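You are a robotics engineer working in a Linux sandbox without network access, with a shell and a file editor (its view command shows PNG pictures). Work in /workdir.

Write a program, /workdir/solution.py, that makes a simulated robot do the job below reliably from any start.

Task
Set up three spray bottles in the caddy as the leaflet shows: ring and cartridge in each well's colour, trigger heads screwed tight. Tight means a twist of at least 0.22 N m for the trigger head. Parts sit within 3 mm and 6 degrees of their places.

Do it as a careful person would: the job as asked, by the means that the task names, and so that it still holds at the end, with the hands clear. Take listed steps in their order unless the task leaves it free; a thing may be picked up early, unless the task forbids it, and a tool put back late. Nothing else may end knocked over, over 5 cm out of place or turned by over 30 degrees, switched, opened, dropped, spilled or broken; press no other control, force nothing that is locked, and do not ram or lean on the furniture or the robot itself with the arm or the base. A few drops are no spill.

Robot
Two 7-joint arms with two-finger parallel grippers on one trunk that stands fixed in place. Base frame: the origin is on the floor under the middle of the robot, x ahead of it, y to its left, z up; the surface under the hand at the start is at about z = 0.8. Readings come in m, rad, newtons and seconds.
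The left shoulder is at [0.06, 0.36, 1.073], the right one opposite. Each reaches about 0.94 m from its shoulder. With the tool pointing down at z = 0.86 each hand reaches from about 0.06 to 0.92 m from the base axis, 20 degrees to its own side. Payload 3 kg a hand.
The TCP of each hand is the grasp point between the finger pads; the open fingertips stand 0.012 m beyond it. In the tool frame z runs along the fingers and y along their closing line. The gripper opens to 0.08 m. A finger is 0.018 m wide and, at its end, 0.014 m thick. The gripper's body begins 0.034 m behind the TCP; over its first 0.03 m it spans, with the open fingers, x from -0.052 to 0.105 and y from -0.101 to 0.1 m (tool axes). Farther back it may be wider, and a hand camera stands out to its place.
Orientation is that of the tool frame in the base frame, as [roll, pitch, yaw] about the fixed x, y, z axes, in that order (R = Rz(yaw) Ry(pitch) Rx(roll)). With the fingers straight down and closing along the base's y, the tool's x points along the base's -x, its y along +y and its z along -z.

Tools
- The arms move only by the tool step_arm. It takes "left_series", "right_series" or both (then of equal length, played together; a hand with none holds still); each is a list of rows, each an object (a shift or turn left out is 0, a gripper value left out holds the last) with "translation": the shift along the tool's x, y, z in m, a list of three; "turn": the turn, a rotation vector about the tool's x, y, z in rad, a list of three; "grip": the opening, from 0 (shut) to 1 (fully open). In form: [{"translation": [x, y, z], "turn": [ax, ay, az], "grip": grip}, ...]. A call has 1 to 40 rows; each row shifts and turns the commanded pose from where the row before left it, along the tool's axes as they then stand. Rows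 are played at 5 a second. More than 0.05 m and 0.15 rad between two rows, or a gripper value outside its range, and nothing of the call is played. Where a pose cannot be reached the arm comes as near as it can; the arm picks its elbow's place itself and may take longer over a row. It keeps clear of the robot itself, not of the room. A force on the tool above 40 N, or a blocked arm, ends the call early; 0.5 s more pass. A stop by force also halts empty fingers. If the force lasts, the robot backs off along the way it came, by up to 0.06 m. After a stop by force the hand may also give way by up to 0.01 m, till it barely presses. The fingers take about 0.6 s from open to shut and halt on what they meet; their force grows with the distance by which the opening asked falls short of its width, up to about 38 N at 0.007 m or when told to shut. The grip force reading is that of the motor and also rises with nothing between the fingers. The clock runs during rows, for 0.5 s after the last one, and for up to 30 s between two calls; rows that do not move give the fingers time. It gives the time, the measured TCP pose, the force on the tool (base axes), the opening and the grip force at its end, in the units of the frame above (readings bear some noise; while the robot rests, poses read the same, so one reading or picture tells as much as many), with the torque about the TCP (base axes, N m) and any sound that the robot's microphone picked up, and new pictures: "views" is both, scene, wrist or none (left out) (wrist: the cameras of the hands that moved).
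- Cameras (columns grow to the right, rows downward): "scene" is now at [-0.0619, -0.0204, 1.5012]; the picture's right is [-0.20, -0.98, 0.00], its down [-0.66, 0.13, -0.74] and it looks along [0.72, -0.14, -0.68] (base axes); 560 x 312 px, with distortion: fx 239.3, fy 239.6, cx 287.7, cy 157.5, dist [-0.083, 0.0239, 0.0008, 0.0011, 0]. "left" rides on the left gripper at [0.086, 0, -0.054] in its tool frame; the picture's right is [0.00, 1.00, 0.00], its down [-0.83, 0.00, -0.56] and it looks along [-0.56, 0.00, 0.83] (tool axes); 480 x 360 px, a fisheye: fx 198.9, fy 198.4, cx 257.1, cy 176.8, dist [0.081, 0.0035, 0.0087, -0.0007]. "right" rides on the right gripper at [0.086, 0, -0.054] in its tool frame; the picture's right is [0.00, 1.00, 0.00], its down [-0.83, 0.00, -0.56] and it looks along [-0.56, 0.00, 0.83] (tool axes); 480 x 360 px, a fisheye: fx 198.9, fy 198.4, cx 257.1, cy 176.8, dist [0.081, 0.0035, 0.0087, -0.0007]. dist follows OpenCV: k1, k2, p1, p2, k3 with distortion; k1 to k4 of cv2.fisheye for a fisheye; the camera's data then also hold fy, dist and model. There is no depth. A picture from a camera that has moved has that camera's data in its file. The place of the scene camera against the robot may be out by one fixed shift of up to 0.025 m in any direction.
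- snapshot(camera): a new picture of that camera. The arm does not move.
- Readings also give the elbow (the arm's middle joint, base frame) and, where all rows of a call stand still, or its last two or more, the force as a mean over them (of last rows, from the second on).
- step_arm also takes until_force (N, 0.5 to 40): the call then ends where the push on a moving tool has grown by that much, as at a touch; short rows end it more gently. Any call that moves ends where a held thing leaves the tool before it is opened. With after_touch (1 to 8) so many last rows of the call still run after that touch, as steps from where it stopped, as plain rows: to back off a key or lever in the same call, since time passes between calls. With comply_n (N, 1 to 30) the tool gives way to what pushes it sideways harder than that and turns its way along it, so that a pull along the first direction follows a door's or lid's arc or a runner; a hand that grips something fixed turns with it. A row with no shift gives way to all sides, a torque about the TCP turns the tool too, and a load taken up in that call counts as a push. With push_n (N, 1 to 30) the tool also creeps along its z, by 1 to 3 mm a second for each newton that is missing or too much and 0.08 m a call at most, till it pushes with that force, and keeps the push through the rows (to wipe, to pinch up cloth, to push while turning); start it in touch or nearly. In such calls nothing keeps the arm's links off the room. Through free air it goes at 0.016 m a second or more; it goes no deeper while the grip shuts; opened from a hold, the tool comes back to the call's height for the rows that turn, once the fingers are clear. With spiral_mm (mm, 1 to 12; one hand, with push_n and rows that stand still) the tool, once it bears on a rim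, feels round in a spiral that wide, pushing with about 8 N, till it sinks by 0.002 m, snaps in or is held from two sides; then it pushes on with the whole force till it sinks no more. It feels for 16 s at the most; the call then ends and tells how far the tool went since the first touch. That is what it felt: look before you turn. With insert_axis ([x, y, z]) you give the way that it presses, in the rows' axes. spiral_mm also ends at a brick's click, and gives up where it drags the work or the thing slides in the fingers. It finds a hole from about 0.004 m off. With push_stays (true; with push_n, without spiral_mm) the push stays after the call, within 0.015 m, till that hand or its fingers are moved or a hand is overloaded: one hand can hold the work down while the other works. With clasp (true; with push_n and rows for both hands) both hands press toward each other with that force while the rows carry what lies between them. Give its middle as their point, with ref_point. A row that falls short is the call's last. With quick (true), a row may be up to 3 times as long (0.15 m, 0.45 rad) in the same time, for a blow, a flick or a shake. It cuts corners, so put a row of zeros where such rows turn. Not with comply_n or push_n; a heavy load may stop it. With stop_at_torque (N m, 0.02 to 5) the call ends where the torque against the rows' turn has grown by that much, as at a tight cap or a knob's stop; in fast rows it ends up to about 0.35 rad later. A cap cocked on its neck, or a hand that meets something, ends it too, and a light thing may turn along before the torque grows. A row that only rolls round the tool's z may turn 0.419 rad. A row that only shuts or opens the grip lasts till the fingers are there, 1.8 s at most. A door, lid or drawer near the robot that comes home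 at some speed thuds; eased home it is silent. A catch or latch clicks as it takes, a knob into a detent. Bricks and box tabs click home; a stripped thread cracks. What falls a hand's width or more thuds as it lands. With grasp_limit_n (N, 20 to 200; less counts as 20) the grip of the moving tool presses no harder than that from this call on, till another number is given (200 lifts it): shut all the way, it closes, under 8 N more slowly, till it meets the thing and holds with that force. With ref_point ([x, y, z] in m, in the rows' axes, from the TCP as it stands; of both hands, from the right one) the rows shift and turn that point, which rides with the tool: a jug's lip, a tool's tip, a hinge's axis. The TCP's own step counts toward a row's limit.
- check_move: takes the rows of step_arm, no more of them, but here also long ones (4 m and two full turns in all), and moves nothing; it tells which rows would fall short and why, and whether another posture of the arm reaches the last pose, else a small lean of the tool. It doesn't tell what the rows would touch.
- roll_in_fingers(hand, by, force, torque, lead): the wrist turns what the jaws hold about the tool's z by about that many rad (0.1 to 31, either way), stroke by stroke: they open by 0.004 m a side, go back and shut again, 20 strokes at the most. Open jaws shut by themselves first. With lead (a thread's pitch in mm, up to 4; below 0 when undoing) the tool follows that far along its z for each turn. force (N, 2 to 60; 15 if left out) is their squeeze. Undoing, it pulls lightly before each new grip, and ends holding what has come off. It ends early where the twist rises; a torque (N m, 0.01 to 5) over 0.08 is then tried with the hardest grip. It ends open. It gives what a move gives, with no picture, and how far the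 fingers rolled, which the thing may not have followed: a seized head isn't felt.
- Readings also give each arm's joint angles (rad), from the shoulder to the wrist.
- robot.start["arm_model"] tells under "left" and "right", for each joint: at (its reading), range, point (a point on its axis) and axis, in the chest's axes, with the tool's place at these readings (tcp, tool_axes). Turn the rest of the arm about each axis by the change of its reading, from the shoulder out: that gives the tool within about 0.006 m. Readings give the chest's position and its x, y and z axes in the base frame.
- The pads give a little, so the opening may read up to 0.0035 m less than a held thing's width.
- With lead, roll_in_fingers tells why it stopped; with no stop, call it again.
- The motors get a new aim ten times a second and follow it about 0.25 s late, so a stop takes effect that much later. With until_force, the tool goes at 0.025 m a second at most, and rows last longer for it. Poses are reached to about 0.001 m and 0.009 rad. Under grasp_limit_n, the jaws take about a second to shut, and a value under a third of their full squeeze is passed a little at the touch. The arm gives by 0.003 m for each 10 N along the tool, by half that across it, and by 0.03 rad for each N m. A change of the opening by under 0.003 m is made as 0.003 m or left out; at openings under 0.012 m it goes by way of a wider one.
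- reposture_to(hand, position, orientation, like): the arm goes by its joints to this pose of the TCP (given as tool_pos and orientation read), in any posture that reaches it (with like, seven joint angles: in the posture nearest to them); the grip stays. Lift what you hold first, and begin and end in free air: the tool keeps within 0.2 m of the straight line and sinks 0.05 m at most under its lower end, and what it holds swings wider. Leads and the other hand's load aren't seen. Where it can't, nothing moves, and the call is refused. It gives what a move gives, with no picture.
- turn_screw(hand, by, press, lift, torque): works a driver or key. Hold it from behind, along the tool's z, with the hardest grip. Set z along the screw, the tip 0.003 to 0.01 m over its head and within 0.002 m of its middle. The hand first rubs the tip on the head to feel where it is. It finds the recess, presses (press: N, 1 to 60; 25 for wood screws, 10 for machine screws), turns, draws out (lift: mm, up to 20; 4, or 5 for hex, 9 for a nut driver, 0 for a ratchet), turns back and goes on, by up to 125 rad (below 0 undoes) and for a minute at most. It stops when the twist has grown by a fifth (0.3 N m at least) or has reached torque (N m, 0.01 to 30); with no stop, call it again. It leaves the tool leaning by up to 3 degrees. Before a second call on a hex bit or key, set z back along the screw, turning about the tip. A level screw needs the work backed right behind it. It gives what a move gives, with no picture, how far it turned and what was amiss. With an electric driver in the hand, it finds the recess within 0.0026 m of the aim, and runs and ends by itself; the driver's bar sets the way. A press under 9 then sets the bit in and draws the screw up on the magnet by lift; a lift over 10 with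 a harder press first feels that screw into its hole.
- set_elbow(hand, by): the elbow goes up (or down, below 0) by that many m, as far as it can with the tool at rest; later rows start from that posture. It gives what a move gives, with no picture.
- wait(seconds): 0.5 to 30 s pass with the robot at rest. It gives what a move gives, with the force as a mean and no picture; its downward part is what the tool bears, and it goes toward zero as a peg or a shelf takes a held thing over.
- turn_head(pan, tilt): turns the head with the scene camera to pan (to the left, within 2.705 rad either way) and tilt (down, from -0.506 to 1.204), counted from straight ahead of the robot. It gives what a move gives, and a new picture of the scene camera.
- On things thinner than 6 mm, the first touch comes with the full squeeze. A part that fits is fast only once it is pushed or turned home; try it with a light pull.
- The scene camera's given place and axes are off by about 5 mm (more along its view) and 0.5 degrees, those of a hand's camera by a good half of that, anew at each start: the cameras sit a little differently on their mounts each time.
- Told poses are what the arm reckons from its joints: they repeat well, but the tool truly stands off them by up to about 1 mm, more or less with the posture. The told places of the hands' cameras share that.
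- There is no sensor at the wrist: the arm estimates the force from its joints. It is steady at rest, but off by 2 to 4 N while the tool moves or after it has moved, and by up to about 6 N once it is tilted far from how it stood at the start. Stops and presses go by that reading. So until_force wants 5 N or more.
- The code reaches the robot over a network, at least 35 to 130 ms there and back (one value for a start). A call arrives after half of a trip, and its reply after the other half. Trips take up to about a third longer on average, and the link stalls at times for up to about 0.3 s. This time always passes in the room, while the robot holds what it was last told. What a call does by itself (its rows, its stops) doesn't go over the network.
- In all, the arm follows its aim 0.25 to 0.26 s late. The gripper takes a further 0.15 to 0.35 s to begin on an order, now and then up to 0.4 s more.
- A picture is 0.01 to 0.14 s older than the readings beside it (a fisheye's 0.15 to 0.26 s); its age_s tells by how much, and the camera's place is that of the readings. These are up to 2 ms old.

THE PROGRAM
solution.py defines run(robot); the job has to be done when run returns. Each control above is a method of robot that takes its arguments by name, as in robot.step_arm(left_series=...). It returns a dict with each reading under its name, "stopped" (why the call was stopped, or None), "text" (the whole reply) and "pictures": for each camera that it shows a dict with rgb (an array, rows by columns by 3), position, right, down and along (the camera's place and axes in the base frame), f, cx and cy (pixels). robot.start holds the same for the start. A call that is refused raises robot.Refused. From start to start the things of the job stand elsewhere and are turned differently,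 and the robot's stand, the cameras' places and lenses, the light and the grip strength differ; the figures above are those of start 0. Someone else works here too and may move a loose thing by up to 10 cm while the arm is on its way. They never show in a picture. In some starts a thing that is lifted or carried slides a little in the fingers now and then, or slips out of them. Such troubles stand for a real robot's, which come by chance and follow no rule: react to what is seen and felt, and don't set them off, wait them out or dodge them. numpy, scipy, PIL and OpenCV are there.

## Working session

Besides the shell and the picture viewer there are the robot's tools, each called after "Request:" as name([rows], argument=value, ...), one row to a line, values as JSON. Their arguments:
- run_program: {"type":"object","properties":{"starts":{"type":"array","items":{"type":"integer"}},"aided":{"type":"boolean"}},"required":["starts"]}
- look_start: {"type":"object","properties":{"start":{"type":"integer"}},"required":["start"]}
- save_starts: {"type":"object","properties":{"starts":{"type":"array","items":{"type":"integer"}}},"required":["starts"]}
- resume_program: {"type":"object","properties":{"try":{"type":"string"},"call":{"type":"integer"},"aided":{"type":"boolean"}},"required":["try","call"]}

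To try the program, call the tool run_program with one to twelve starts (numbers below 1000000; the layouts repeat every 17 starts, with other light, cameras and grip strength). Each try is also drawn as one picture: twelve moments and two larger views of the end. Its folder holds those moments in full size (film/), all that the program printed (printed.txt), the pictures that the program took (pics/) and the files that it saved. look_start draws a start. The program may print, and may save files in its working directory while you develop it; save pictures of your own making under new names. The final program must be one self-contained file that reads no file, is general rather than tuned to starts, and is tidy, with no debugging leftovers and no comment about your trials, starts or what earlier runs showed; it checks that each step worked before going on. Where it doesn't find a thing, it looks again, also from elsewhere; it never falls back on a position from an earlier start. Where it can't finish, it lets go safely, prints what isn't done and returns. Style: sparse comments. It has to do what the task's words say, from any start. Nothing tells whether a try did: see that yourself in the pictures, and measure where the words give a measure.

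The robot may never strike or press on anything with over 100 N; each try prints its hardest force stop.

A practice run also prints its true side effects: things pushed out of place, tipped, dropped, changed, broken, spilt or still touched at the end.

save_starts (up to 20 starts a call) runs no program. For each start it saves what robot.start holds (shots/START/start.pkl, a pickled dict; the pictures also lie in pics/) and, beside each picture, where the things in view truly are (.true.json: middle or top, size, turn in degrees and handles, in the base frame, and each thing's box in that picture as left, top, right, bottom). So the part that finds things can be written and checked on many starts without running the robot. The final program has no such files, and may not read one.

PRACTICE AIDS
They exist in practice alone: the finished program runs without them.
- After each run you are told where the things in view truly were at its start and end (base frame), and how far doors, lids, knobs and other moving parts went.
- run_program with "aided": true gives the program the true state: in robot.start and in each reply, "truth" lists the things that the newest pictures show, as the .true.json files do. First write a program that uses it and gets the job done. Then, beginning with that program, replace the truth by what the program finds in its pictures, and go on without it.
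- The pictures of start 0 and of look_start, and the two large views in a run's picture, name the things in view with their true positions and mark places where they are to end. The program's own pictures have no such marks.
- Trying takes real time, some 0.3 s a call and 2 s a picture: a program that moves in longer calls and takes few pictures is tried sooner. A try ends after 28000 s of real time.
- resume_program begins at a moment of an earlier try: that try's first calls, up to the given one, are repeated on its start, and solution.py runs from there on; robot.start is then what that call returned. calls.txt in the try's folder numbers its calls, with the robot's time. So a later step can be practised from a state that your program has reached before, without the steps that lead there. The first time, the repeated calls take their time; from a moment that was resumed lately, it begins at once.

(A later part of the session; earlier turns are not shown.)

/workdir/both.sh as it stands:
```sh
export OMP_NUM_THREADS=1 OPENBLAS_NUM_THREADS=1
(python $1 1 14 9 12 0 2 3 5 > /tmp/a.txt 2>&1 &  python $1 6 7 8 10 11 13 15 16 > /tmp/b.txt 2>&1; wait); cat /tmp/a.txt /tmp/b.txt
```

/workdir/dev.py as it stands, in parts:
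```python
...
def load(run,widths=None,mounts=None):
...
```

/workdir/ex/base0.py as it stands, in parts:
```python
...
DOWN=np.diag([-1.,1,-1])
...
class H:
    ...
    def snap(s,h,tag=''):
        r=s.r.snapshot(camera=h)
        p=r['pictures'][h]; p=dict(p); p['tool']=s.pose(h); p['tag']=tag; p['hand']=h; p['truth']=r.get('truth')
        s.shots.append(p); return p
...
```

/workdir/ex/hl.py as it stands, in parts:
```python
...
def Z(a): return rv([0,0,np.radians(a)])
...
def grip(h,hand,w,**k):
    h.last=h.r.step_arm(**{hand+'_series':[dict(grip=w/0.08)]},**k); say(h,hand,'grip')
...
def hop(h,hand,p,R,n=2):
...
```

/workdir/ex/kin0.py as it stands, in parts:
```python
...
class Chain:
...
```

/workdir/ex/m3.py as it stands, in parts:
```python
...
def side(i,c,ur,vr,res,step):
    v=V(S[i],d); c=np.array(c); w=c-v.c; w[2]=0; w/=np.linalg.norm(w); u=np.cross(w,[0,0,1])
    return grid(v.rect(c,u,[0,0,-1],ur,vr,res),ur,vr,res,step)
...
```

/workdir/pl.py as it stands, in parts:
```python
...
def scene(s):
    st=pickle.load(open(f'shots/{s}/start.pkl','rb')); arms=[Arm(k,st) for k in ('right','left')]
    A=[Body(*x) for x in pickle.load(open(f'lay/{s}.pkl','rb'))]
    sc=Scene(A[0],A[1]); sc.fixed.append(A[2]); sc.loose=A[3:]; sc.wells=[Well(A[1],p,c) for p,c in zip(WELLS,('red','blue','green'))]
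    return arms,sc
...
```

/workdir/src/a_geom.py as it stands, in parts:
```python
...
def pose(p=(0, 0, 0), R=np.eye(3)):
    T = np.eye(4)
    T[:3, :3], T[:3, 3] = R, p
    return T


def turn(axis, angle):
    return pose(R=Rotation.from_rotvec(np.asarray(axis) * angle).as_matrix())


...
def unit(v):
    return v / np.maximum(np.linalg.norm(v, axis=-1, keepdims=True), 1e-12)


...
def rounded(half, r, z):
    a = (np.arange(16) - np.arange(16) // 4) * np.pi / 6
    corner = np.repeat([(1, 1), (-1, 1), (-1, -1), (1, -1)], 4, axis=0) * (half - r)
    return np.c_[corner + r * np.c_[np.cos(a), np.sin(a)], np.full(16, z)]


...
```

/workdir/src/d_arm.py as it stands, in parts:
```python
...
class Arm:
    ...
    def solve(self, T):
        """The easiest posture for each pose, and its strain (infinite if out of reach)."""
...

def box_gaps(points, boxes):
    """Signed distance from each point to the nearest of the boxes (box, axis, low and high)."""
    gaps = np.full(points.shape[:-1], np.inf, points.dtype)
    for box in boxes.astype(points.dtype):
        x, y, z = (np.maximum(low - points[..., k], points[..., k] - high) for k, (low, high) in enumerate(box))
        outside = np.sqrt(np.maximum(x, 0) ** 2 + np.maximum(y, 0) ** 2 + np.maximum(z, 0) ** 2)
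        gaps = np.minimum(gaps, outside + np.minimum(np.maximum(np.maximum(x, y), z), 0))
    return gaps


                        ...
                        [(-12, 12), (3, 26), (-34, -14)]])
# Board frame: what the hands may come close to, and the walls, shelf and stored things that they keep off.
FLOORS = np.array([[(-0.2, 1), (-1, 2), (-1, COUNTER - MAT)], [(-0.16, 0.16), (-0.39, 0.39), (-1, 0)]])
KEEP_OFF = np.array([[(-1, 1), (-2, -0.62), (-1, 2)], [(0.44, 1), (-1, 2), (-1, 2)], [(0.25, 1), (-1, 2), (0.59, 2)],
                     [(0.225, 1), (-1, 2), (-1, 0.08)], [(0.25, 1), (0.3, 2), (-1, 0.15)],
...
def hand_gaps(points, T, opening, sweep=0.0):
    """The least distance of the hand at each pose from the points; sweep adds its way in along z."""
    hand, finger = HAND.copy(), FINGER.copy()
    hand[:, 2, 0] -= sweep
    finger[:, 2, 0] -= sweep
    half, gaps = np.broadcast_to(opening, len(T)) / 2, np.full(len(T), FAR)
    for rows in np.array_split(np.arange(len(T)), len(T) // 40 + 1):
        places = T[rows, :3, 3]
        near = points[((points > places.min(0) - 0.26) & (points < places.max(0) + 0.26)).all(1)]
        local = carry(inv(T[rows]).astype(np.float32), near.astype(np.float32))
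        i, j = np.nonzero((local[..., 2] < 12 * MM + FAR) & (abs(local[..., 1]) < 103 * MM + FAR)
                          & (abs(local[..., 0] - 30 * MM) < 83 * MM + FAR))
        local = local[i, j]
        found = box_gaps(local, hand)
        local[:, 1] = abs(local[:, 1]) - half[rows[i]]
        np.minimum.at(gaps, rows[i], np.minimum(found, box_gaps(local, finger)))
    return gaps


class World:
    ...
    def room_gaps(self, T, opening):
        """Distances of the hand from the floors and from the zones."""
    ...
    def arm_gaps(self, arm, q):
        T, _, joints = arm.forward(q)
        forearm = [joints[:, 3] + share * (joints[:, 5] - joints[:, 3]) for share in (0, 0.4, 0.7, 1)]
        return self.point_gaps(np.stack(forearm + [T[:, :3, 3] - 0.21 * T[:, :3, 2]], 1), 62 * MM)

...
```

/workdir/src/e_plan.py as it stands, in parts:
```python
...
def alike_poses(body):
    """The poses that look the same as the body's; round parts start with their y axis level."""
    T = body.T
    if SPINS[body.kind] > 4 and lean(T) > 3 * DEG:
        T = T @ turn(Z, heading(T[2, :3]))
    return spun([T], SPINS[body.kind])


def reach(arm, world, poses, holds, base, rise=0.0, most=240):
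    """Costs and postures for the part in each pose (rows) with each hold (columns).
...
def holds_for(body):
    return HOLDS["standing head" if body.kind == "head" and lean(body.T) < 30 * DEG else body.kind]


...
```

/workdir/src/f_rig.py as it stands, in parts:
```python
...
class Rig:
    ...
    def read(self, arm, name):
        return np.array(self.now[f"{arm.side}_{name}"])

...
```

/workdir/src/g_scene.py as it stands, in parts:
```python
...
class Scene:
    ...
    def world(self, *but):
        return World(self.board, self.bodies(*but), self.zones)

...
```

View /workdir/v/a.png

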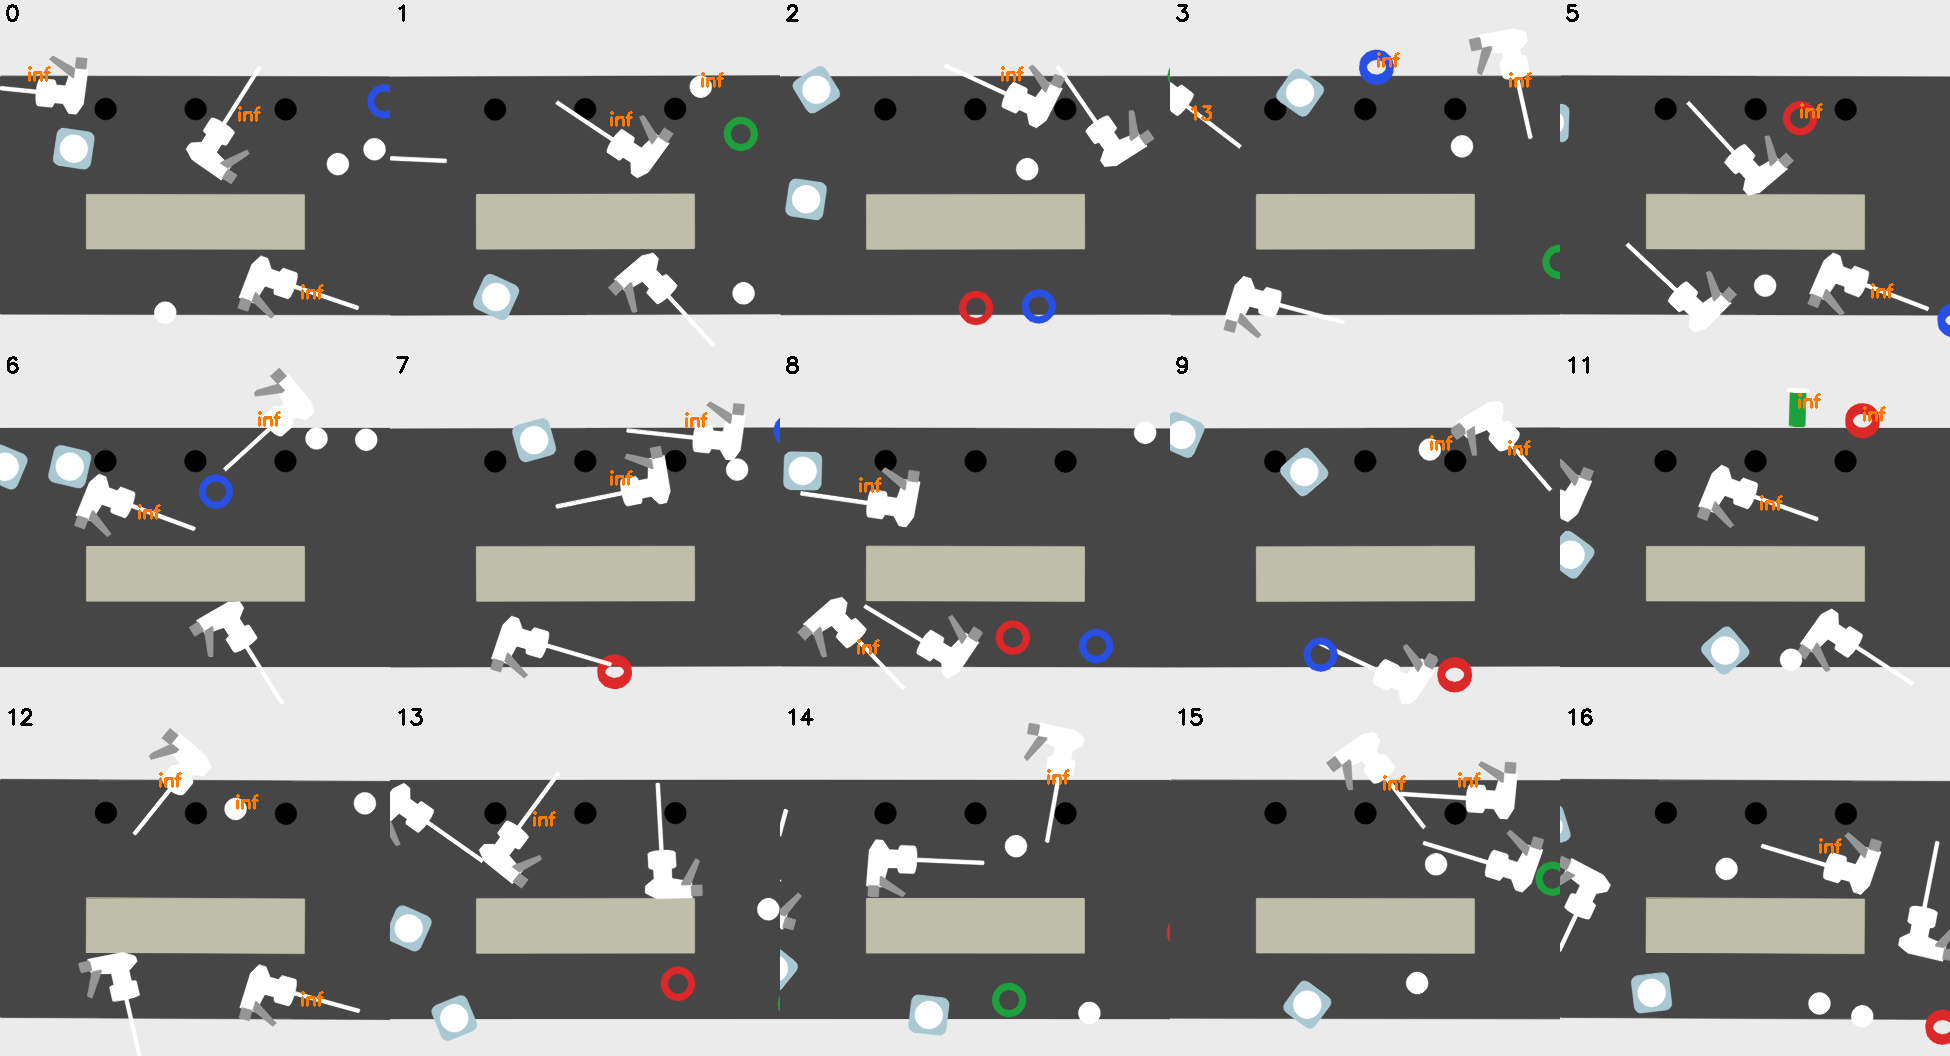

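```bash
cd /workdir
python - <<'E'
import re
p='src/d_arm.py'; s=open(p).read()
a=s.index('KEEP_OFF = '); b=s.index('FAR = ')
s=s[:a]+'''KEEP_OFF = MM * np.array([
    [(-999, 999), (-999, -620), (-99, 999)], [(440, 999), (-999, 999), (-99, 999)], [(250, 999), (-999, 999), (590, 999)],
    [(226, 999), (-999, 999), (-99, 24)], [(210, 999), (0, 280), (-99, 52)], [(205, 999), (-430, -340), (-99, 72)],
    [(245, 999), (300, 999), (-99, 150)], [(290, 999), (140, 290), (-99, 300)], [(335, 999), (-999, 999), (-99, 300)],
    [(140, 999), (500, 999), (-99, 150)]])
'''+s[b:]
s=s.replace("for rows in np.array_split(np.arange(len(T)), len(T) // 40 + 1):","for first in range(0, len(T), 40):\n        rows = np.arange(first, min(first + 40, len(T)))")
open(p,'w').write(s)
E
cat > t11.py <<'E'
from pl import *
def pinches(centre,axis,tilts,width,opening,backs=(0,),tag=''):
    y=unit(np.array(axis,float)); z=-Z if abs(y[2])<.9 else Y; z=unit(z-y*(z@y))
    B=pose(np.array(centre)*MM,np.c_[np.cross(y,z),y,z])
    return [(B@turn(Y,t*DEG)@pose(-b*MM*Z)@turn(Z,f*np.pi),width,opening,f'{tag}{b}') for t in tilts for b in backs for f in (0,1)]
def ax(s): return (np.cos(s*DEG),np.sin(s*DEG),0)
R={'head':sum([pinches((0,0,z),ax(s),range(-165,166,15),4,18,(0,5),f'tube{z}_') for z in (10,30,50,68,84) for s in range(-45,46,15)],[])
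   +sum([pinches((x,0,124.3),Z,range(0,360,10),59,72,(0,3,6),f'long{x}_') for x in (12.5,-12.5)],[])
   +pinches((51,0,147.5),Z,range(0,360,10),11,18,(0,4),'noz')
   +sum([pinches((0,0,104),ax(s),range(-155,156,10),36,45,(0,4,7),'col') for s in range(-30,31,10)],[]),
 'ring':sum([[(pose((0,18.2*MM,h*MM))@turn(X,r*DEG)@turn(Y,t*DEG)@DOWN@turn(Z,f*np.pi),7.4,15,f'wall{r}_{t}') for f in (0,1)] for r in (0,-10,10,20,-20) for t in (0,-15,15) for h in (15,17.5)],[])
   +[(pose((0,0,h*MM))@turn(Y,t*DEG)@DOWN,44,54,f'out{t}') for t in range(-50,51,10) for h in (14,16.5,19)],
 'cartridge':[(pose((0,0,h*MM))@turn(Y,t*DEG)@DOWN@pose(-b*MM*Z),28,40,f'c{h}_{t}_{b}') for t in range(-170,171,10) for h in (47.5,34,22,10) for b in (0,7)]}
class Hs: pass
RH={}
for k,rows in R.items():
    H=Hs(); T=np.array([r[0] for r in rows]); op=np.array([r[2] for r in rows])*MM
    ok=hand_gaps(SHAPES[k if k=='head' else 'red '+k].skin,T,op,HOVER)>1.4*MM
    H.T=T[ok]; H.opening=op[ok]; H.width=H.opening; H.cost=np.zeros(ok.sum()); H.tag=np.array([r[3] for r in rows])[ok]; RH[k]=H
if __name__=='__main__':
  for s in map(int,sys.argv[1:]):
    arms,sc=scene(s)
    for b in sc.loose:
        if b.kind=='bottle': continue
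        w=sc.world(b); H=holds_for(b); c=min(reach(a,w,alike_poses(b),H,H.cost)[0].min() for a in arms)
        if c<12: continue
        P=(b.centre-sc.board.T[:3,3])*1000; H=RH[b.kind]
        C=np.min([reach(a,w,alike_poses(b),H,H.cost,most=600)[0].min(0) for a in arms],0)
        best={}
        for i in np.argsort(C):
            if np.isfinite(C[i]): best.setdefault(H.tag[i][:3],f'{H.tag[i]}:{C[i]:.0f}')
        print(s,b.name,np.round(P[:2]),f'{c:.0f}',*list(best.values())[:4],flush=True)
E
time sh both.sh t11.py
```

```text
1 head [ 93. -33.] inf
14 head [154. -96.] inf col7:4
9 head [ 123. -190.] inf tube10_5:0
9 head [  51. -410.] inf tube10_5:0 col7:0 long-12.5_6:4
12 head [-142. -141.] inf tube30_5:0 col7:1 long12.5_6:4
12 red cartridge [121. -54.] inf c47.5_0_7:5
12 head [150.  49.] inf tube10_5:4
0 head [100. -56.] inf
0 head [-139. -140.] inf tube10_5:0 col7:2
0 head [153. 223.] inf
2 head [153. -35.] inf
3 head [100. 236.] 13 tube50_5:3 col7:6
3 blue ring [171. -15.] inf
3 head [ 144. -191.] inf tube10_5:0 col7:2
5 red ring [103. -60.] inf
5 head [-137. -154.] inf tube30_5:0 col7:4
6 head [38. 77.] inf tube68_5:1 col7:3
6 head [162. -83.] inf
7 head [ 83. -33.] inf
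7 head [ 161. -133.] inf tube10_5:1 col7:6
8 head [-142.  158.] inf tube10_5:0 col7:4
8 head [ 75. 155.] inf
10 head [ 101. -216.] inf long12.5_6:0 tube10_0:1 col7:5
10 head [-142.  112.] inf tube10_5:0 long12.5_6:1 col7:1
10 head [107. 238.] inf tube50_5:0 col7:1
11 head [51. -6.] inf tube50_5:1
11 head [ 95. 300.] inf
11 red ring [ 169. -143.] inf
11 green cartridge [187. -56.] inf
13 head [99. 70.] inf
15 head [ 149. -123.] inf
15 head [146. -23.] inf
16 head [ 63. -85.] inf tube50_5:1
real	0m52.998s
user	1m39.377s
sys	0m1.125s
```

```bash
cd /workdir && cat > t12.py <<'E'
from t11 import *
def why2(arms,w,poses,H,n=3):
    T=(poses[:,None]@H.T[None]).reshape(-1,4,4); op=np.tile(H.opening,len(poses)); tag=np.tile(H.tag,len(poses)); k=T[:,2,2]<.2; T=T[k]; op=op[k]; tag=tag[k]
    f,z=w.room_gaps(T,op); k=f>.001; T,op,tag,z=T[k],op[k],tag[k],z[k]
    g=hand_gaps(w.points,T,op,HOVER); g0=hand_gaps(w.points,T,op)
    wr=np.min([np.linalg.norm(T[:,:3,3]-.21*T[:,:3,2]-a.shoulder,axis=1) for a in arms],0)
    m=np.minimum(z,g0); print('   all: best %.1f'%(m.max()*1000),'wrist %.3f'%wr[m.argmax()],tag[m.argmax()])
    m[wr>.815]=-1
    for i in np.argsort(-m)[:n]:
        o=''
        for a in arms[:1] if T[i,1,3]<0 else arms:
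            q,s=a.solve(T[i:i+1]); o+=f' {a.side[0]} {s[0]:.1f} arm {w.arm_gaps(a,q)[0]*1000:.0f}'
        print(f'   {tag[i]} zone {z[i]*1000:.0f} gap {g[i]*1000:.1f} ({g0[i]*1000:.1f}) z {np.round(T[i,:3,2],2)} wr {wr[i]:.3f}',o)
L={1:[(93,-33)],0:[(100,-56),(153,223)],2:[(153,-35)],3:[(171,-15)],5:[(103,-60)],6:[(162,-83)],7:[(83,-33)],8:[(75,155)],11:[(95,300),(169,-143),(187,-56)],13:[(99,70)],15:[(149,-123),(146,-23)]}
for s in map(int,sys.argv[1:]):
    if s not in L: continue
    arms,sc=scene(s)
    for xy in L[s]:
        b=at(sc,*xy); print(s,b.name,xy,'board',np.round(sc.board.T[:2,3],2)); why2(arms,sc.world(b),alike_poses(b),RH[b.kind],2)
E
sh both.sh t12.py
```

```text
1 head (93, -33) board [ 0.67 -0.23]
   all: best 0.4 wrist 0.796 tube10_5
   tube10_5 zone 16 gap 0.4 (0.4) z [-0.17 -0.27 -0.95] wr 0.796  r 1.2 arm 30
   col4 zone 67 gap -6.2 (-1.0) z [-0.03 -0.06 -1.  ] wr 0.691  r 0.2 arm 30
0 head (100, -56) board [ 0.72 -0.13]
   all: best 9.2 wrist 0.906 tube10_0
   col7 zone 66 gap -1.7 (-1.7) z [ 0.36 -0.27 -0.89] wr 0.716  r 0.8 arm 30
   col4 zone 64 gap -2.6 (-2.6) z [ 0.36 -0.27 -0.89] wr 0.716  r 0.8 arm 30
0 head (153, 223) board [ 0.72 -0.13]
   all: best 4.8 wrist 0.852 tube68_5
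   tube50_5 zone 37 gap -12.1 (-4.8) z [ 0.27  0.18 -0.94] wr 0.794  r inf arm -55 l inf arm 30
   tube50_5 zone 37 gap -6.3 (-6.3) z [ 0.27  0.18 -0.94] wr 0.794  r inf arm -54 l 1.3 arm 30
2 head (153, -35) board [ 0.67 -0.18]
   all: best 7.6 wrist 0.815 tube10_5
   tube10_5 zone 8 gap 8.4 (8.4) z [-0.03 -0.05 -1.  ] wr 0.815  r inf arm 30
   tube10_5 zone 8 gap 4.3 (4.3) z [-0.03 -0.05 -1.  ] wr 0.815  r inf arm 30
3 blue ring (171, -15) board [ 0.67 -0.23]
   all: best -5.7 wrist 0.819 wall-10_-15
   out20 zone 0 gap -8.8 (-8.8) z [-0.06 -0.   -1.  ] wr 0.808  r inf arm 30
   out20 zone 1 gap -9.5 (-9.5) z [-0.06 -0.   -1.  ] wr 0.807  r inf arm 30
5 red ring (103, -60) board [ 0.67 -0.23]
   all: best 1.2 wrist 0.611 out30
   out30 zone 84 gap 1.2 (1.2) z [ 0.52 -0.01 -0.86] wr 0.611  r 1.1 arm 30
   out30 zone 86 gap 1.2 (1.2) z [ 0.52 -0.01 -0.86] wr 0.611  r 1.1 arm 30
6 head (162, -83) board [ 0.57 -0.23]
   all: best 2.6 wrist 0.786 tube10_5
   tube10_5 zone 3 gap 3.8 (3.8) z [-0.7  -0.26 -0.67] wr 0.786  r inf arm 19
   tube50_5 zone 1 gap 3.1 (3.1) z [-0.52 -0.42 -0.74] wr 0.773  r 1.0 arm 27
7 head (83, -33) board [ 0.62 -0.28]
   all: best 4.0 wrist 0.639 col0
   col0 zone 44 gap -1.0 (4.0) z [-0.01  0.12 -0.99] wr 0.639  r 0.6 arm 30
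   col4 zone 45 gap -1.0 (2.6) z [-0.01  0.12 -0.99] wr 0.638  r 0.6 arm 30
8 head (75, 155) board [ 0.62 -0.13]
   all: best 0.9 wrist 0.689 long12.5_6
   long12.5_6 zone 38 gap 0.9 (0.9) z [ 0.03  0.19 -0.98] wr 0.689  r 0.8 arm 30
   long12.5_6 zone 92 gap 0.9 (0.9) z [ 0.03  0.19 -0.98] wr 0.689  r 0.6 arm 30
11 head (95, 300) board [ 0.72 -0.23]
   all: best 19.1 wrist 0.902 tube68_5
   tube50_5 zone 17 gap 2.3 (2.3) z [ 0.04  0.69 -0.72] wr 0.809  r inf arm -18 l inf arm -41
   tube10_5 zone 21 gap -1.5 (1.3) z [ 0.22 -0.15 -0.96] wr 0.744  r inf arm -45 l 0.6 arm -11
11 red ring (169, -143) board [ 0.72 -0.23]
   all: best 11.4 wrist 0.859 out-20
   out40 zone 8 gap -13.4 (-10.1) z [ 0.18 -0.32 -0.93] wr 0.800  r 2.7 arm 30
   out-40 zone 41 gap -16.3 (-10.3) z [ 0.25  0.01 -0.97] wr 0.782  r 0.8 arm 30
11 green cartridge (187, -56) board [ 0.72 -0.23]
   all: best 5.6 wrist 0.856 c10_-80_7
   c34_100_7 zone -3 gap -1.4 (-1.4) z [ 0.25 -0.01 -0.97] wr 0.806  r inf arm 8
   c47.5_110_7 zone -1 gap -5.7 (-5.7) z [ 0.42 -0.01 -0.91] wr 0.785  r 1.9 arm 28
13 head (99, 70) board [ 0.57 -0.18]
   all: best 0.9 wrist 0.758 tube10_5
   tube10_5 zone 1 gap 6.4 (6.4) z [-0.36  0.46 -0.81] wr 0.758  r 0.7 arm 30
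   tube10_5 zone 6 gap -2.9 (-2.9) z [-0.27  0.6  -0.75] wr 0.735  r 0.6 arm 30
15 head (149, -123) board [ 0.67 -0.23]
   all: best 1.9 wrist 0.808 tube30_0
   tube30_0 zone 11 gap 1.9 (1.9) z [-0.24 -0.3  -0.92] wr 0.808  r inf arm 30
   tube30_5 zone 16 gap 1.9 (1.9) z [-0.24 -0.3  -0.92] wr 0.809  r inf arm 30
15 head (146, -23) board [ 0.67 -0.23]
   all: best 3.0 wrist 0.827 col7
   col4 zone 5 gap -1.3 (-1.3) z [-0.08 -0.03 -1.  ] wr 0.809  r inf arm 30
   col0 zone 1 gap -1.3 (-1.3) z [-0.08 -0.03 -1.  ] wr 0.809  r inf arm 30
```

```bash
cd /workdir && cat > ex/e15.py <<'E'
def run(robot):
    h=H(robot); r='right'; h.ch={k:Chain(h.start,k) for k in ('left','right')}
    B=np.array([t for t in robot.start['truth'] if t['name']=='bottle caddy board'][0]['centre'])
    P=np.array([B[0]+.115,B[1]-.12,.9265]); print(B)
    hop(h,'left',np.array([0.3,0.45,1.25]),DOWN,1)
    def go(p,R,**k):
        rows=h.rows(r,np.array(p),R,k.pop('step',.04)); h.last=robot.step_arm(right_series=rows[:40],**k)
    def probe(R,pt,k,hi,lo):
        # pt: tool point (mm) with coordinate k unknown, between hi and lo
        def at(v):
            q=np.array(pt,float); q[k]=v; return P-R@q/1000
        p=h.pose(r)[0]; top=max(at(hi)[2]+.004,p[2]+.012)
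        go([p[0],p[1],top],R); go(np.r_[at(hi)[:2],top],R); go(at(hi),R,until_force=6)
        if not h.last['stopped']: go(at(lo),R,step=max(.0012,abs(hi-lo)/39000),until_force=6)
        st=h.last['stopped']; h.last=robot.wait(seconds=.5); p,Q=h.pose(r)
        print(pt,'->',np.round(Q.T@(P-p)*1000,1),'F',h.last['right_wrist_force'],'hit' if st else 'FREE',flush=True)
    grip(h,r,.02)
    R=Z(-90)@DOWN   # tool x = +y
    hop(h,r,P+[0,-.1,.12],R,2)
    for x,y in ((95,0),(120,0),(130,0),(95,30),(95,37),(52,0),(60,26),(0,75),(0,110),(0,118),(34,75),(38,75)):
        probe(R,[x,y,0],2,-24,-70)
    go(h.pose(r)[0]+[0,0,.12],R)
    R=Z(90)@DOWN
    hop(h,r,P+[0,-.06,.12],R,2)
    for x,y in ((-52,0),(-62,0),(-69,0),(-56,24),(-56,34),(-34,75),(-38,75)):
        probe(R,[x,y,0],2,-24,-70)
    go(h.pose(r)[0]+[0,0,.15],R)
    R=np.c_[[0,0,1],[1,0,0],[0,1,0]].astype(float)
    hop(h,r,P+[0,0,.13],R,3)
    for y,z in ((0,-20),(0,-60),(0,-100),(36,-60),(36,-90),(55,-30),(55,-60),(55,-90),(80,-30),(80,-60),(80,-90),(108,-30),(108,-60),(108,-90)):
        probe(R,[0,y,z],0,-60 if y<40 else -40,-14)
    print([t for t in h.snap(r)['truth'] if 'board' in t['name']])
E
cat ex/base0.py ex/kin0.py ex/hl.py ex/e15.py > solution.py
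```

```text
(no output)
```

Request:
run_program(starts=[8], aided=true)

```text
start 8: the program ran to its end; ended at 390 s after 177 calls; force stops 5, the hardest at 40 N; side effects: none; picture: runs/020_start8/film.png
truly, at the start (base frame, m): square bottle middle [0.515, 0.236, 0.87], turned -36.0 degrees; red code ring middle [0.5, -0.18, 0.818], turned 108.0 degrees; red refill cartridge middle [0.774, -0.356, 0.836], turned 166.0 degrees; square bottle middle [0.721, 0.1, 0.87], turned -1.0 degrees; blue code ring middle [0.489, -0.291, 0.818], turned 21.0 degrees; blue refill cartridge middle [0.66, -0.548, 0.812], turned -178.0 degrees; square bottle middle [0.713, 0.202, 0.87], turned -86.0 degrees; green code ring middle [0.507, -0.489, 0.818], turned 53.0 degrees; green refill cartridge middle [0.618, -0.467, 0.836], turned 62.0 degrees; trigger head middle [0.478, 0.027, 0.836], turned 41.0 degrees; trigger head middle [0.694, 0.025, 0.836], turned -101.0 degrees; trigger head middle [0.513, -0.056, 0.836], turned -124.0 degrees; bottle caddy leaflet middle [0.59, 0.543, 0.933], turned -90.0 degrees; bottle caddy middle [0.585, -0.13, 0.833], turned -90.0 degrees; bottle caddy board middle [0.62, -0.13, 0.863], turned -90.0 degrees; spray head middle [0.971, 0.072, 0.945], turned -97.0 degrees
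truly, at the end (base frame, m): square bottle middle [0.516, 0.235, 0.87], turned -36.0 degrees; red code ring middle [0.501, -0.18, 0.818], turned 108.0 degrees; red refill cartridge middle [0.772, -0.356, 0.836], turned 168.0 degrees; square bottle middle [0.717, 0.098, 0.87], turned -2.0 degrees; blue code ring middle [0.491, -0.291, 0.818], turned 21.0 degrees; blue refill cartridge middle [0.66, -0.548, 0.812], turned -178.0 degrees; square bottle middle [0.709, 0.2, 0.87], turned -86.0 degrees; green code ring middle [0.508, -0.488, 0.818], turned 53.0 degrees; green refill cartridge middle [0.618, -0.466, 0.836], turned 62.0 degrees; trigger head middle [0.469, 0.012, 0.836], turned 41.0 degrees; trigger head middle [0.683, 0.047, 0.836], turned -96.0 degrees; trigger head middle [0.527, -0.039, 0.836], turned -126.0 degrees; bottle caddy middle [0.585, -0.13, 0.833], turned -90.0 degrees; bottle caddy board middle [0.621, -0.13, 0.863], turned -90.0 degrees; sponge middle [0.89, -0.21, 0.816]; nail brush middle [0.9, -0.34, 0.817], turned -20.0 degrees
truly, parts that move: kitchen cleaner trigger turns from 0 (shut) to 20 (open) degrees: -0 at the start, -0 to -0 on the way, -0 at the end
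[ 0.62  -0.13   0.863]
grip [0.6724, -0.1168, 1.1291] F [-1.0, 0.0, -0.1] T [0.08, -0.15, -0.04] w 0.0204 0.1 t 3.6 []
[95, 0, 0] -> [ 96.8   1.7 -49.6] F [0.1, 0.1, 7.8] hit
[120, 0, 0] -> [120.9  -0.1 -53.4] F [-1.0, 1.0, 0.2] hit
[130, 0, 0] -> [129.4  -0.1 -71. ] F [-1.7, 1.0, 1.0] FREE
[95, 30, 0] -> [ 94.9  30.3 -69.5] F [-1.4, -0.1, 1.0] FREE
[95, 37, 0] -> [ 95.8  37.3 -70.4] F [-1.7, 1.7, 1.7] FREE
[52, 0, 0] -> [ 51.6   0.4 -71. ] F [-1.0, -0.3, 1.2] FREE
[60, 26, 0] -> [ 60.1  25.2 -70.6] F [-1.0, 0.6, 1.2] FREE
[0, 75, 0] -> [ -0.1  75.4 -37.6] F [-3.5, 0.2, 4.2] hit
[0, 110, 0] -> [  0.9 110.3 -40. ] F [-2.2, 0.8, 2.9] hit
[0, 118, 0] -> [  0.9 117.8 -61.9] F [-0.2, 0.1, 0.7] hit
[34, 75, 0] -> [ 34.6  75.5 -71. ] F [-1.6, 1.6, 1.1] FREE
[38, 75, 0] -> [ 38.   75.2 -70.6] F [-1.6, 0.9, 1.1] FREE
[-52, 0, 0] -> [-52.2  -1.6 -51.6] F [-0.7, 0.6, 0.9] hit
[-62, 0, 0] -> [-62.5  -1.1 -52.7] F [-0.6, 1.0, 2.6] hit
[-69, 0, 0] -> [-68.8   0.2 -70.5] F [-2.3, 1.4, 0.0] FREE
[-56, 24, 0] -> [-56.9  23.6 -49.6] F [-1.8, 1.1, 1.1] hit
[-56, 34, 0] -> [-56.6  34.5 -70.4] F [-1.4, 0.8, 0.1] FREE
[-34, 75, 0] -> [-33.8  75.1 -70.9] F [-1.4, -0.3, -0.4] FREE
[-38, 75, 0] -> [-38.7  74.9 -70.4] F [-1.9, 1.0, 1.8] FREE
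[0, 0, -20] -> [-13.1   0.  -20.7] F [-3.3, 0.3, 0.0] FREE
[0, 0, -60] -> [-40.6   1.  -55.8] F [-9.2, -5.4, 14.3] hit
[0, 0, -100] -> [-41.7   0.4 -98.4] F [-4.5, -2.2, 3.3] hit
[0, 36, -60] -> [-14.3  36.5 -59.6] F [-3.9, 0.8, 2.8] FREE
[0, 36, -90] -> [-14.9  36.  -88.8] F [-3.9, 1.1, 0.4] FREE
[0, 55, -30] -> [-15.   54.8 -28.2] F [-7.3, -6.2, 7.5] FREE
[0, 55, -60] -> [-13.2  54.8 -58.3] F [-3.4, 0.5, 0.7] FREE
[0, 55, -90] -> [-15.7  55.6 -88.8] F [-3.3, -0.3, 2.1] FREE
[0, 80, -30] -> [-14.8  79.8 -28.7] F [-6.0, -1.1, 4.6] FREE
[0, 80, -60] -> [-13.8  80.  -60.3] F [-7.5, -3.4, 6.1] FREE
[0, 80, -90] -> [-14.5  79.6 -89.4] F [-11.7, -2.6, 8.2] FREE
[0, 108, -30] -> [-14.4 107.9 -29.5] F [-2.3, -0.2, 1.6] FREE
[0, 108, -60] -> [-14.5 108.  -59.8] F [-6.1, -0.5, 2.7] FREE
[0, 108, -90] -> [-14.5 107.8 -90.2] F [-3.2, 1.4, 0.2] FREE
[{'name': 'bottle caddy board', 'centre': [0.621, -0.13, 0.863], 'size': [0.78, 0.32, 0.126], 'yaw': -90.0, 'tilt': 0, 'foot_top_z': [0.8, 0.926]}]
```

```bash
cd /workdir && ls runs/020_start8 runs/020_start8/film; tail -n 75 runs/020_start8/calls.txt | cut -c1-200 | head -40
```

```text
runs/020_start8:
calls.txt
film
film.png
pics
printed.txt
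solution.py

runs/020_start8/film:
00_0s.png
01_25s.png
02_60s.png
03_97s.png
04_126s.png
05_159s.png
06_177s.png
07_207s.png
08_243s.png
09_296s.png
10_347s.png
11_390s.png
103 245.7 s step_arm
104 247.6 s reposture_to
105 249.5 s reposture_to
106 251.4 s reposture_to
107 252.2 s step_arm
108 253.1 s step_arm
109 257.1 s step_arm
110 265.5 s step_arm
111 266.6 s wait
112 267.6 s step_arm
113 268.7 s step_arm
114 269.5 s step_arm
115 274.7 s step_arm
116 276.3 s wait
117 277.3 s step_arm
118 278.3 s step_arm
119 279.1 s step_arm
120 284.0 s step_arm
121 285.1 s wait
122 285.9 s step_arm
123 286.9 s step_arm
124 287.8 s step_arm
125 296.0 s step_arm
126 297.1 s wait
127 298.2 s step_arm
128 299.0 s step_arm
129 299.8 s step_arm
130 308.2 s step_arm
131 309.4 s wait
132 310.2 s step_arm
133 311.2 s step_arm
134 312.0 s step_arm
135 316.9 s step_arm
136 318.0 s wait
137 318.8 s step_arm
138 319.8 s step_arm
139 320.6 s step_arm
140 325.9 s step_arm
141 327.0 s wait
142 328.0 s step_arm
```

View /workdir/runs/020_start8/film.png

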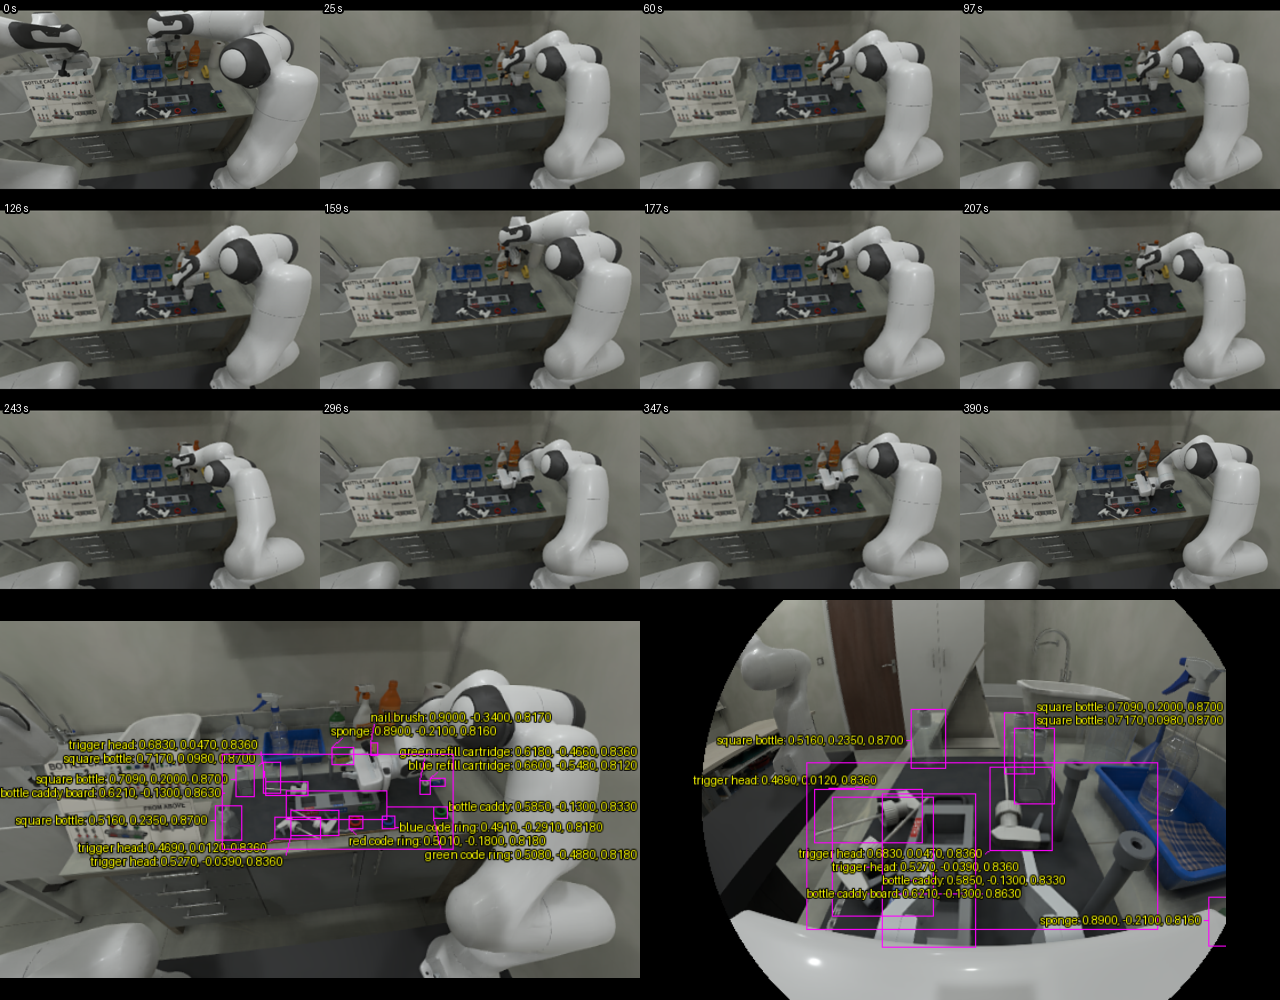

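```bash
cd /workdir && python - <<'E'
import pickle,glob,numpy as np
for run in ['006_start14','004_start14','019_start8','019_start9','019_start15','019_start12','018_start0']:
    S=pickle.load(open(f'runs/{run}/shots.pkl','rb')); tr=[]
    for i,s in enumerate(S):
        for t in s['truth'] or []:
            if t['name'] in('trigger head',) or ('cartridge' in t['name'] or 'ring' in t['name']) and t['tilt']>5:
                c=np.array(t['centre'])
                for k in tr:
                    if k[0]==t['name'] and np.linalg.norm(k[-1][1]-c)<.03: k.append((i,c,t['yaw'],t['tilt'])); break
                else: tr.append([t['name'],(i,c,t['yaw'],t['tilt'])])
    print(run,open(f'runs/{run}/calls.txt').read().split('\n')[-2])
    for k in tr: print('   ',k[0],k[1],k[-1][0],np.round((k[-1][1]-k[1][1])*1000),k[-1][2:])
E
```

```text
006_start14 50 61.9 s step_arm
    trigger head (0, array([ 0.724, -0.276,  0.824]), -13.0, 101) 16 [0. 0. 0.] (-13.0, 101)
    trigger head (0, array([0.611, 0.08 , 0.836]), 161.0, 101) 16 [0. 0. 0.] (161.0, 101)
    trigger head (0, array([ 0.609, -0.113,  0.836]), 84.0, 101) 16 [0. 0. 0.] (84.0, 101)
004_start14 78 112.2 s snapshot
    trigger head (0, array([ 0.724, -0.276,  0.824]), -13.0, 101) 30 [0. 0. 0.] (-13.0, 101)
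    trigger head (0, array([0.611, 0.08 , 0.836]), 161.0, 101) 30 [0. 0. 0.] (161.0, 101)
    trigger head (0, array([ 0.609, -0.113,  0.836]), 84.0, 101) 30 [0. 0. 0.] (84.0, 101)
019_start8 36 55.2 s snapshot
    blue refill cartridge (0, array([ 0.66 , -0.548,  0.812]), -178.0, 86) 9 [0. 0. 0.] (-178.0, 86)
    trigger head (0, array([0.478, 0.027, 0.836]), 41.0, 101) 9 [0. 0. 0.] (41.0, 101)
    trigger head (0, array([0.694, 0.025, 0.836]), -101.0, 101) 9 [0. 0. 0.] (-101.0, 101)
    trigger head (0, array([ 0.513, -0.056,  0.836]), -124.0, 101) 9 [0. 0. 0.] (-124.0, 101)
019_start9 36 52.8 s snapshot
    red code ring (0, array([ 0.45 , -0.199,  0.815]), 32.0, 24) 9 [0. 0. 0.] (32.0, 24)
    trigger head (0, array([ 0.472, -0.092,  0.837]), -161.0, 106) 9 [0. 0. 0.] (-161.0, 106)
    trigger head (0, array([ 0.743, -0.27 ,  0.847]), 5.0, 115) 9 [0. 0. 0.] (5.0, 115)
    trigger head (0, array([ 0.671, -0.491,  0.82 ]), -82.0, 89) 9 [0. 0. 0.] (-82.0, 89)
019_start15 36 54.0 s snapshot
    trigger head (0, array([ 0.736, -0.385,  0.836]), -110.0, 101) 9 [0. 0. 0.] (-110.0, 101)
    trigger head (0, array([ 0.817, -0.253,  0.833]), 34.0, 109) 9 [0. 0. 0.] (34.0, 109)
    trigger head (0, array([ 0.819, -0.353,  0.836]), -97.0, 101) 9 [0. 0. 0.] (-97.0, 101)
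019_start12 36 53.4 s snapshot
    trigger head (0, array([ 0.771, -0.181,  0.844]), -42.0, 118) 9 [0. 0. 0.] (-42.0, 118)
    trigger head (0, array([ 0.469, -0.129,  0.832]), 60.0, 96) 9 [0. 0. 0.] (60.0, 96)
    trigger head (0, array([ 0.48 , -0.371,  0.836]), 72.0, 101) 9 [0. 0. 0.] (72.0, 101)
018_start0 36 56.7 s snapshot
    red code ring (0, array([ 0.638, -0.525,  0.816]), -102.0, 31) 9 [0. 0. 0.] (-102.0, 31)
    trigger head (0, array([0.872, 0.093, 0.836]), -99.0, 101) 9 [0. 0. 0.] (-99.0, 101)
    trigger head (0, array([ 0.583, -0.27 ,  0.836]), 68.0, 101) 9 [0. 0. 0.] (68.0, 101)
    trigger head (0, array([ 0.819, -0.186,  0.836]), 145.0, 101) 9 [0. 0. 0.] (145.0, 101)
```

```bash
cd /workdir
python - <<'E'
p='src/d_arm.py'; s=open(p).read()
a=s.index('def box_gaps'); b=s.index('# Board frame')
s=s[:a]+'''def box_gaps(points, boxes, corners=itertools.repeat(0.0)):
    """Signed distance from each point to the nearest of the boxes, whose upright edges may be rounded."""
    gaps = np.full(points.shape[:-1], np.inf, points.dtype)
    for box, radius in zip(boxes.astype(points.dtype), corners):
        x, y, z = (np.maximum(low - points[..., k], points[..., k] - high) for k, (low, high) in enumerate(box))
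        gaps = np.minimum(gaps, beyond(beyond(x + radius, y + radius) - radius, z))
    return gaps


def beyond(a, b):
    return np.sqrt(np.maximum(a, 0) ** 2 + np.maximum(b, 0) ** 2) + np.minimum(np.maximum(a, b), 0)


# Tool frame: palm, flange, plug, camera, boom, wrist, wrist knob. A finger counts y from its pad.
HAND = MM * np.array([[(-20, 20), (-104, 104), (-104, -35)], [(-32, 32), (-32, 32), (-105, -85)],
                      [(-54, 0), (-16, 16), (-82, -47)], [(72, 113), (-18, 18), (-85, -47)],
                      [(20, 100), (-14, 14), (-102, -70)], [(-45, 45), (-45, 45), (-215, -105)],
                      [(0, 80), (0, 80), (-158, -112)]])
HAND_CORNERS = [radius * MM for radius in (6, 32, 4, 2, 2, 45, 28)]
FINGER = MM * np.array([[(-9, 9), (0, 14.5), (-7.5, 12)], [(-10, 10), (0, 20), (-14, -7.5)],
                        [(-11, 11), (3, 26), (-35, -14)]])
'''+s[b:]
s=s.replace("found = box_gaps(local, hand)","found = box_gaps(local, hand, HAND_CORNERS)")
open(p,'w').write(s)
E
cat > t11.py <<'E'
from pl import *
def pinches(centre,axis,width,tag,step=12,backs=(0,5),rolls=(0,-12,12,-24,24),play=9):
    y=unit(np.array(axis,float)); z=-Z if abs(y[2])<.9 else Y; z=unit(z-y*(z@y))
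    B=pose(np.array(centre)*MM,np.c_[np.cross(y,z),y,z]); out=[]
    room=(80-width-play)/2
    for r,sh in [(r,0) for r in rolls]+[(r,s*k*room) for r in rolls[:3] for s in (-1,1) for k in (.5,1)]:
        for b in backs:
            M=turn(X,r*DEG)@pose((0,sh*MM,-b*MM))
            for f in (np.eye(4),np.diag([-1,-1,1,1])):
                out+=[(B@t@M@f,width,width+play+2*abs(sh),f'{tag} r{r} s{sh:.0f} b{b}',abs(r)/6+abs(sh)/4+b/3) for t in TT[step]]
    return out
TT={s:[turn(Y,t*DEG) for t in range(0,360,s)] for s in (12,)}
def ax(s): return (np.cos(s*DEG),np.sin(s*DEG),0)
R={'head':sum([pinches((0,0,z),ax(s),4,f'tube{z}',rolls=(0,)) for z in (8,28,48,66,83) for s in range(-45,46,15)],[])
   +sum([pinches((x,0,124.3),Z,59,f'long{x}',play=12) for x in (12.5,-12.5)],[])
   +pinches((51,0,147.5),Z,11,'noz',play=7)
   +sum([pinches((0,0,104),ax(s),36,'col',backs=(0,4,7),rolls=(0,)) for s in range(-30,31,10)],[]),
 'ring':pinches((0,18.2,14),Y,7.4,'wall',backs=(0,3),play=7)+pinches((0,0,14),Y,44,'out',backs=(0,3,6)),
 'cartridge':sum([pinches((0,0,h),Y,28 if h>40 else 20.5,f'c{h}',backs=(0,7)) for h in (47.5,34,22,10)],[])+sum([pinches((0,0,24.5),Z,49,'end',backs=(0,5,10))],[])}
class Hs: pass
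RH={}
for k,rows in R.items():
    H=Hs(); T=np.array([r[0] for r in rows]); op=np.array([r[2] for r in rows])*MM
    ok=hand_gaps(SHAPES[k if k=='head' else 'red '+k].skin,T,op,HOVER)>1.4*MM
    H.T=T[ok]; H.opening=op[ok]; H.width=H.opening; H.cost=np.array([r[4] for r in rows])[ok]; H.tag=np.array([r[3] for r in rows])[ok]; RH[k]=H
if __name__=='__main__':
  print({k:len(H.T) for k,H in RH.items()})
  for s in map(int,sys.argv[1:]):
    arms,sc=scene(s)
    for b in sc.loose:
        if b.kind=='bottle': continue
        w=sc.world(b); H=holds_for(b); c=min(reach(a,w,alike_poses(b),H,H.cost)[0].min() for a in arms)
        if c<12: continue
        P=(b.centre-sc.board.T[:3,3])*1000; H=RH[b.kind]
        C=np.min([reach(a,w,alike_poses(b),H,H.cost,most=600)[0].min(0) for a in arms],0)
        best={}
        for i in np.argsort(C):
            if np.isfinite(C[i]): best.setdefault(H.tag[i][:3],f'[{H.tag[i]}:{C[i]:.0f}]')
        print(s,b.name,np.round(P[:2]),f'{c:.0f}',*list(best.values())[:3],flush=True)
E
time sh both.sh t11.py
```

```text
{'head': 12513, 'ring': 3220, 'cartridge': 8084}
1 head [ 93. -33.] inf [tube8 r0 s0 b0:6]
14 head [154. -96.] inf [tube83 r0 s0 b5:4] [col r0 s0 b7:5]
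9 head [ 123. -190.] inf [tube8 r0 s0 b0:0] [col r0 s-18 b0:5]
9 head [  51. -410.] inf [tube8 r0 s0 b0:0] [col r0 s0 b4:2] [long12.5 r-12 s0 b5:4]
12 head [-142. -141.] inf [tube48 r0 s0 b0:0] [long12.5 r-12 s0 b0:3] [col r0 s0 b7:3]
12 head [150.  49.] inf [tube8 r0 s0 b0:2] [col r0 s-9 b7:16]
0 head [100. -56.] inf
0 head [-139. -140.] inf [tube8 r0 s0 b0:0] [long12.5 r-12 s0 b0:3] [col r0 s0 b4:5]
0 head [153. 223.] inf [tube66 r0 s17 b5:13]
2 head [153. -35.] inf [tube8 r0 s0 b0:4]
3 blue ring [171. -15.] inf [out r-12 s-14 b6:12]
3 head [ 144. -191.] inf [tube8 r0 s0 b0:0] [col r0 s0 b0:2]
5 head [-137. -154.] inf [tube28 r0 s0 b0:0] [noz r-12 s-31 b5:18]
{'head': 12513, 'ring': 3220, 'cartridge': 8084}
6 head [162. -83.] inf [tube8 r0 s0 b0:2]
8 head [-142.  158.] inf [tube8 r0 s0 b0:1] [long12.5 r-12 s0 b0:3]
8 head [ 75. 155.] inf [tube48 r0 s0 b0:2] [long-12.5 r0 s0 b5:5]
10 head [-142.  112.] inf [tube8 r0 s0 b0:0] [long12.5 r-12 s0 b0:3] [col r0 s0 b4:3]
10 head [107. 238.] inf [tube48 r0 s0 b0:0] [col r0 s0 b0:1] [long-12.5 r-12 s0 b5:6]
11 head [51. -6.] inf [tube48 r0 s0 b0:0] [noz r0 s-31 b5:15]
11 red ring [ 169. -143.] inf [out r12 s0 b3:10] [wall r12 s-33 b3:18]
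11 green cartridge [187. -56.] inf [c47.5 r-12 s0 b7:15]
13 head [99. 70.] inf [tube8 r0 s0 b5:5] [long12.5 r-12 s2 b0:10]
15 head [ 149. -123.] inf [col r0 s18 b0:7] [tube48 r0 s0 b5:7] [noz r0 s-31 b0:9]
15 head [146. -23.] inf [col r0 s0 b4:7] [tube28 r0 s-17 b0:10]
16 head [ 63. -85.] inf [tube48 r0 s0 b0:1] [long-12.5 r-12 s2 b5:5]
real	2m23.236s
user	4m13.393s
sys	0m4.419s
```

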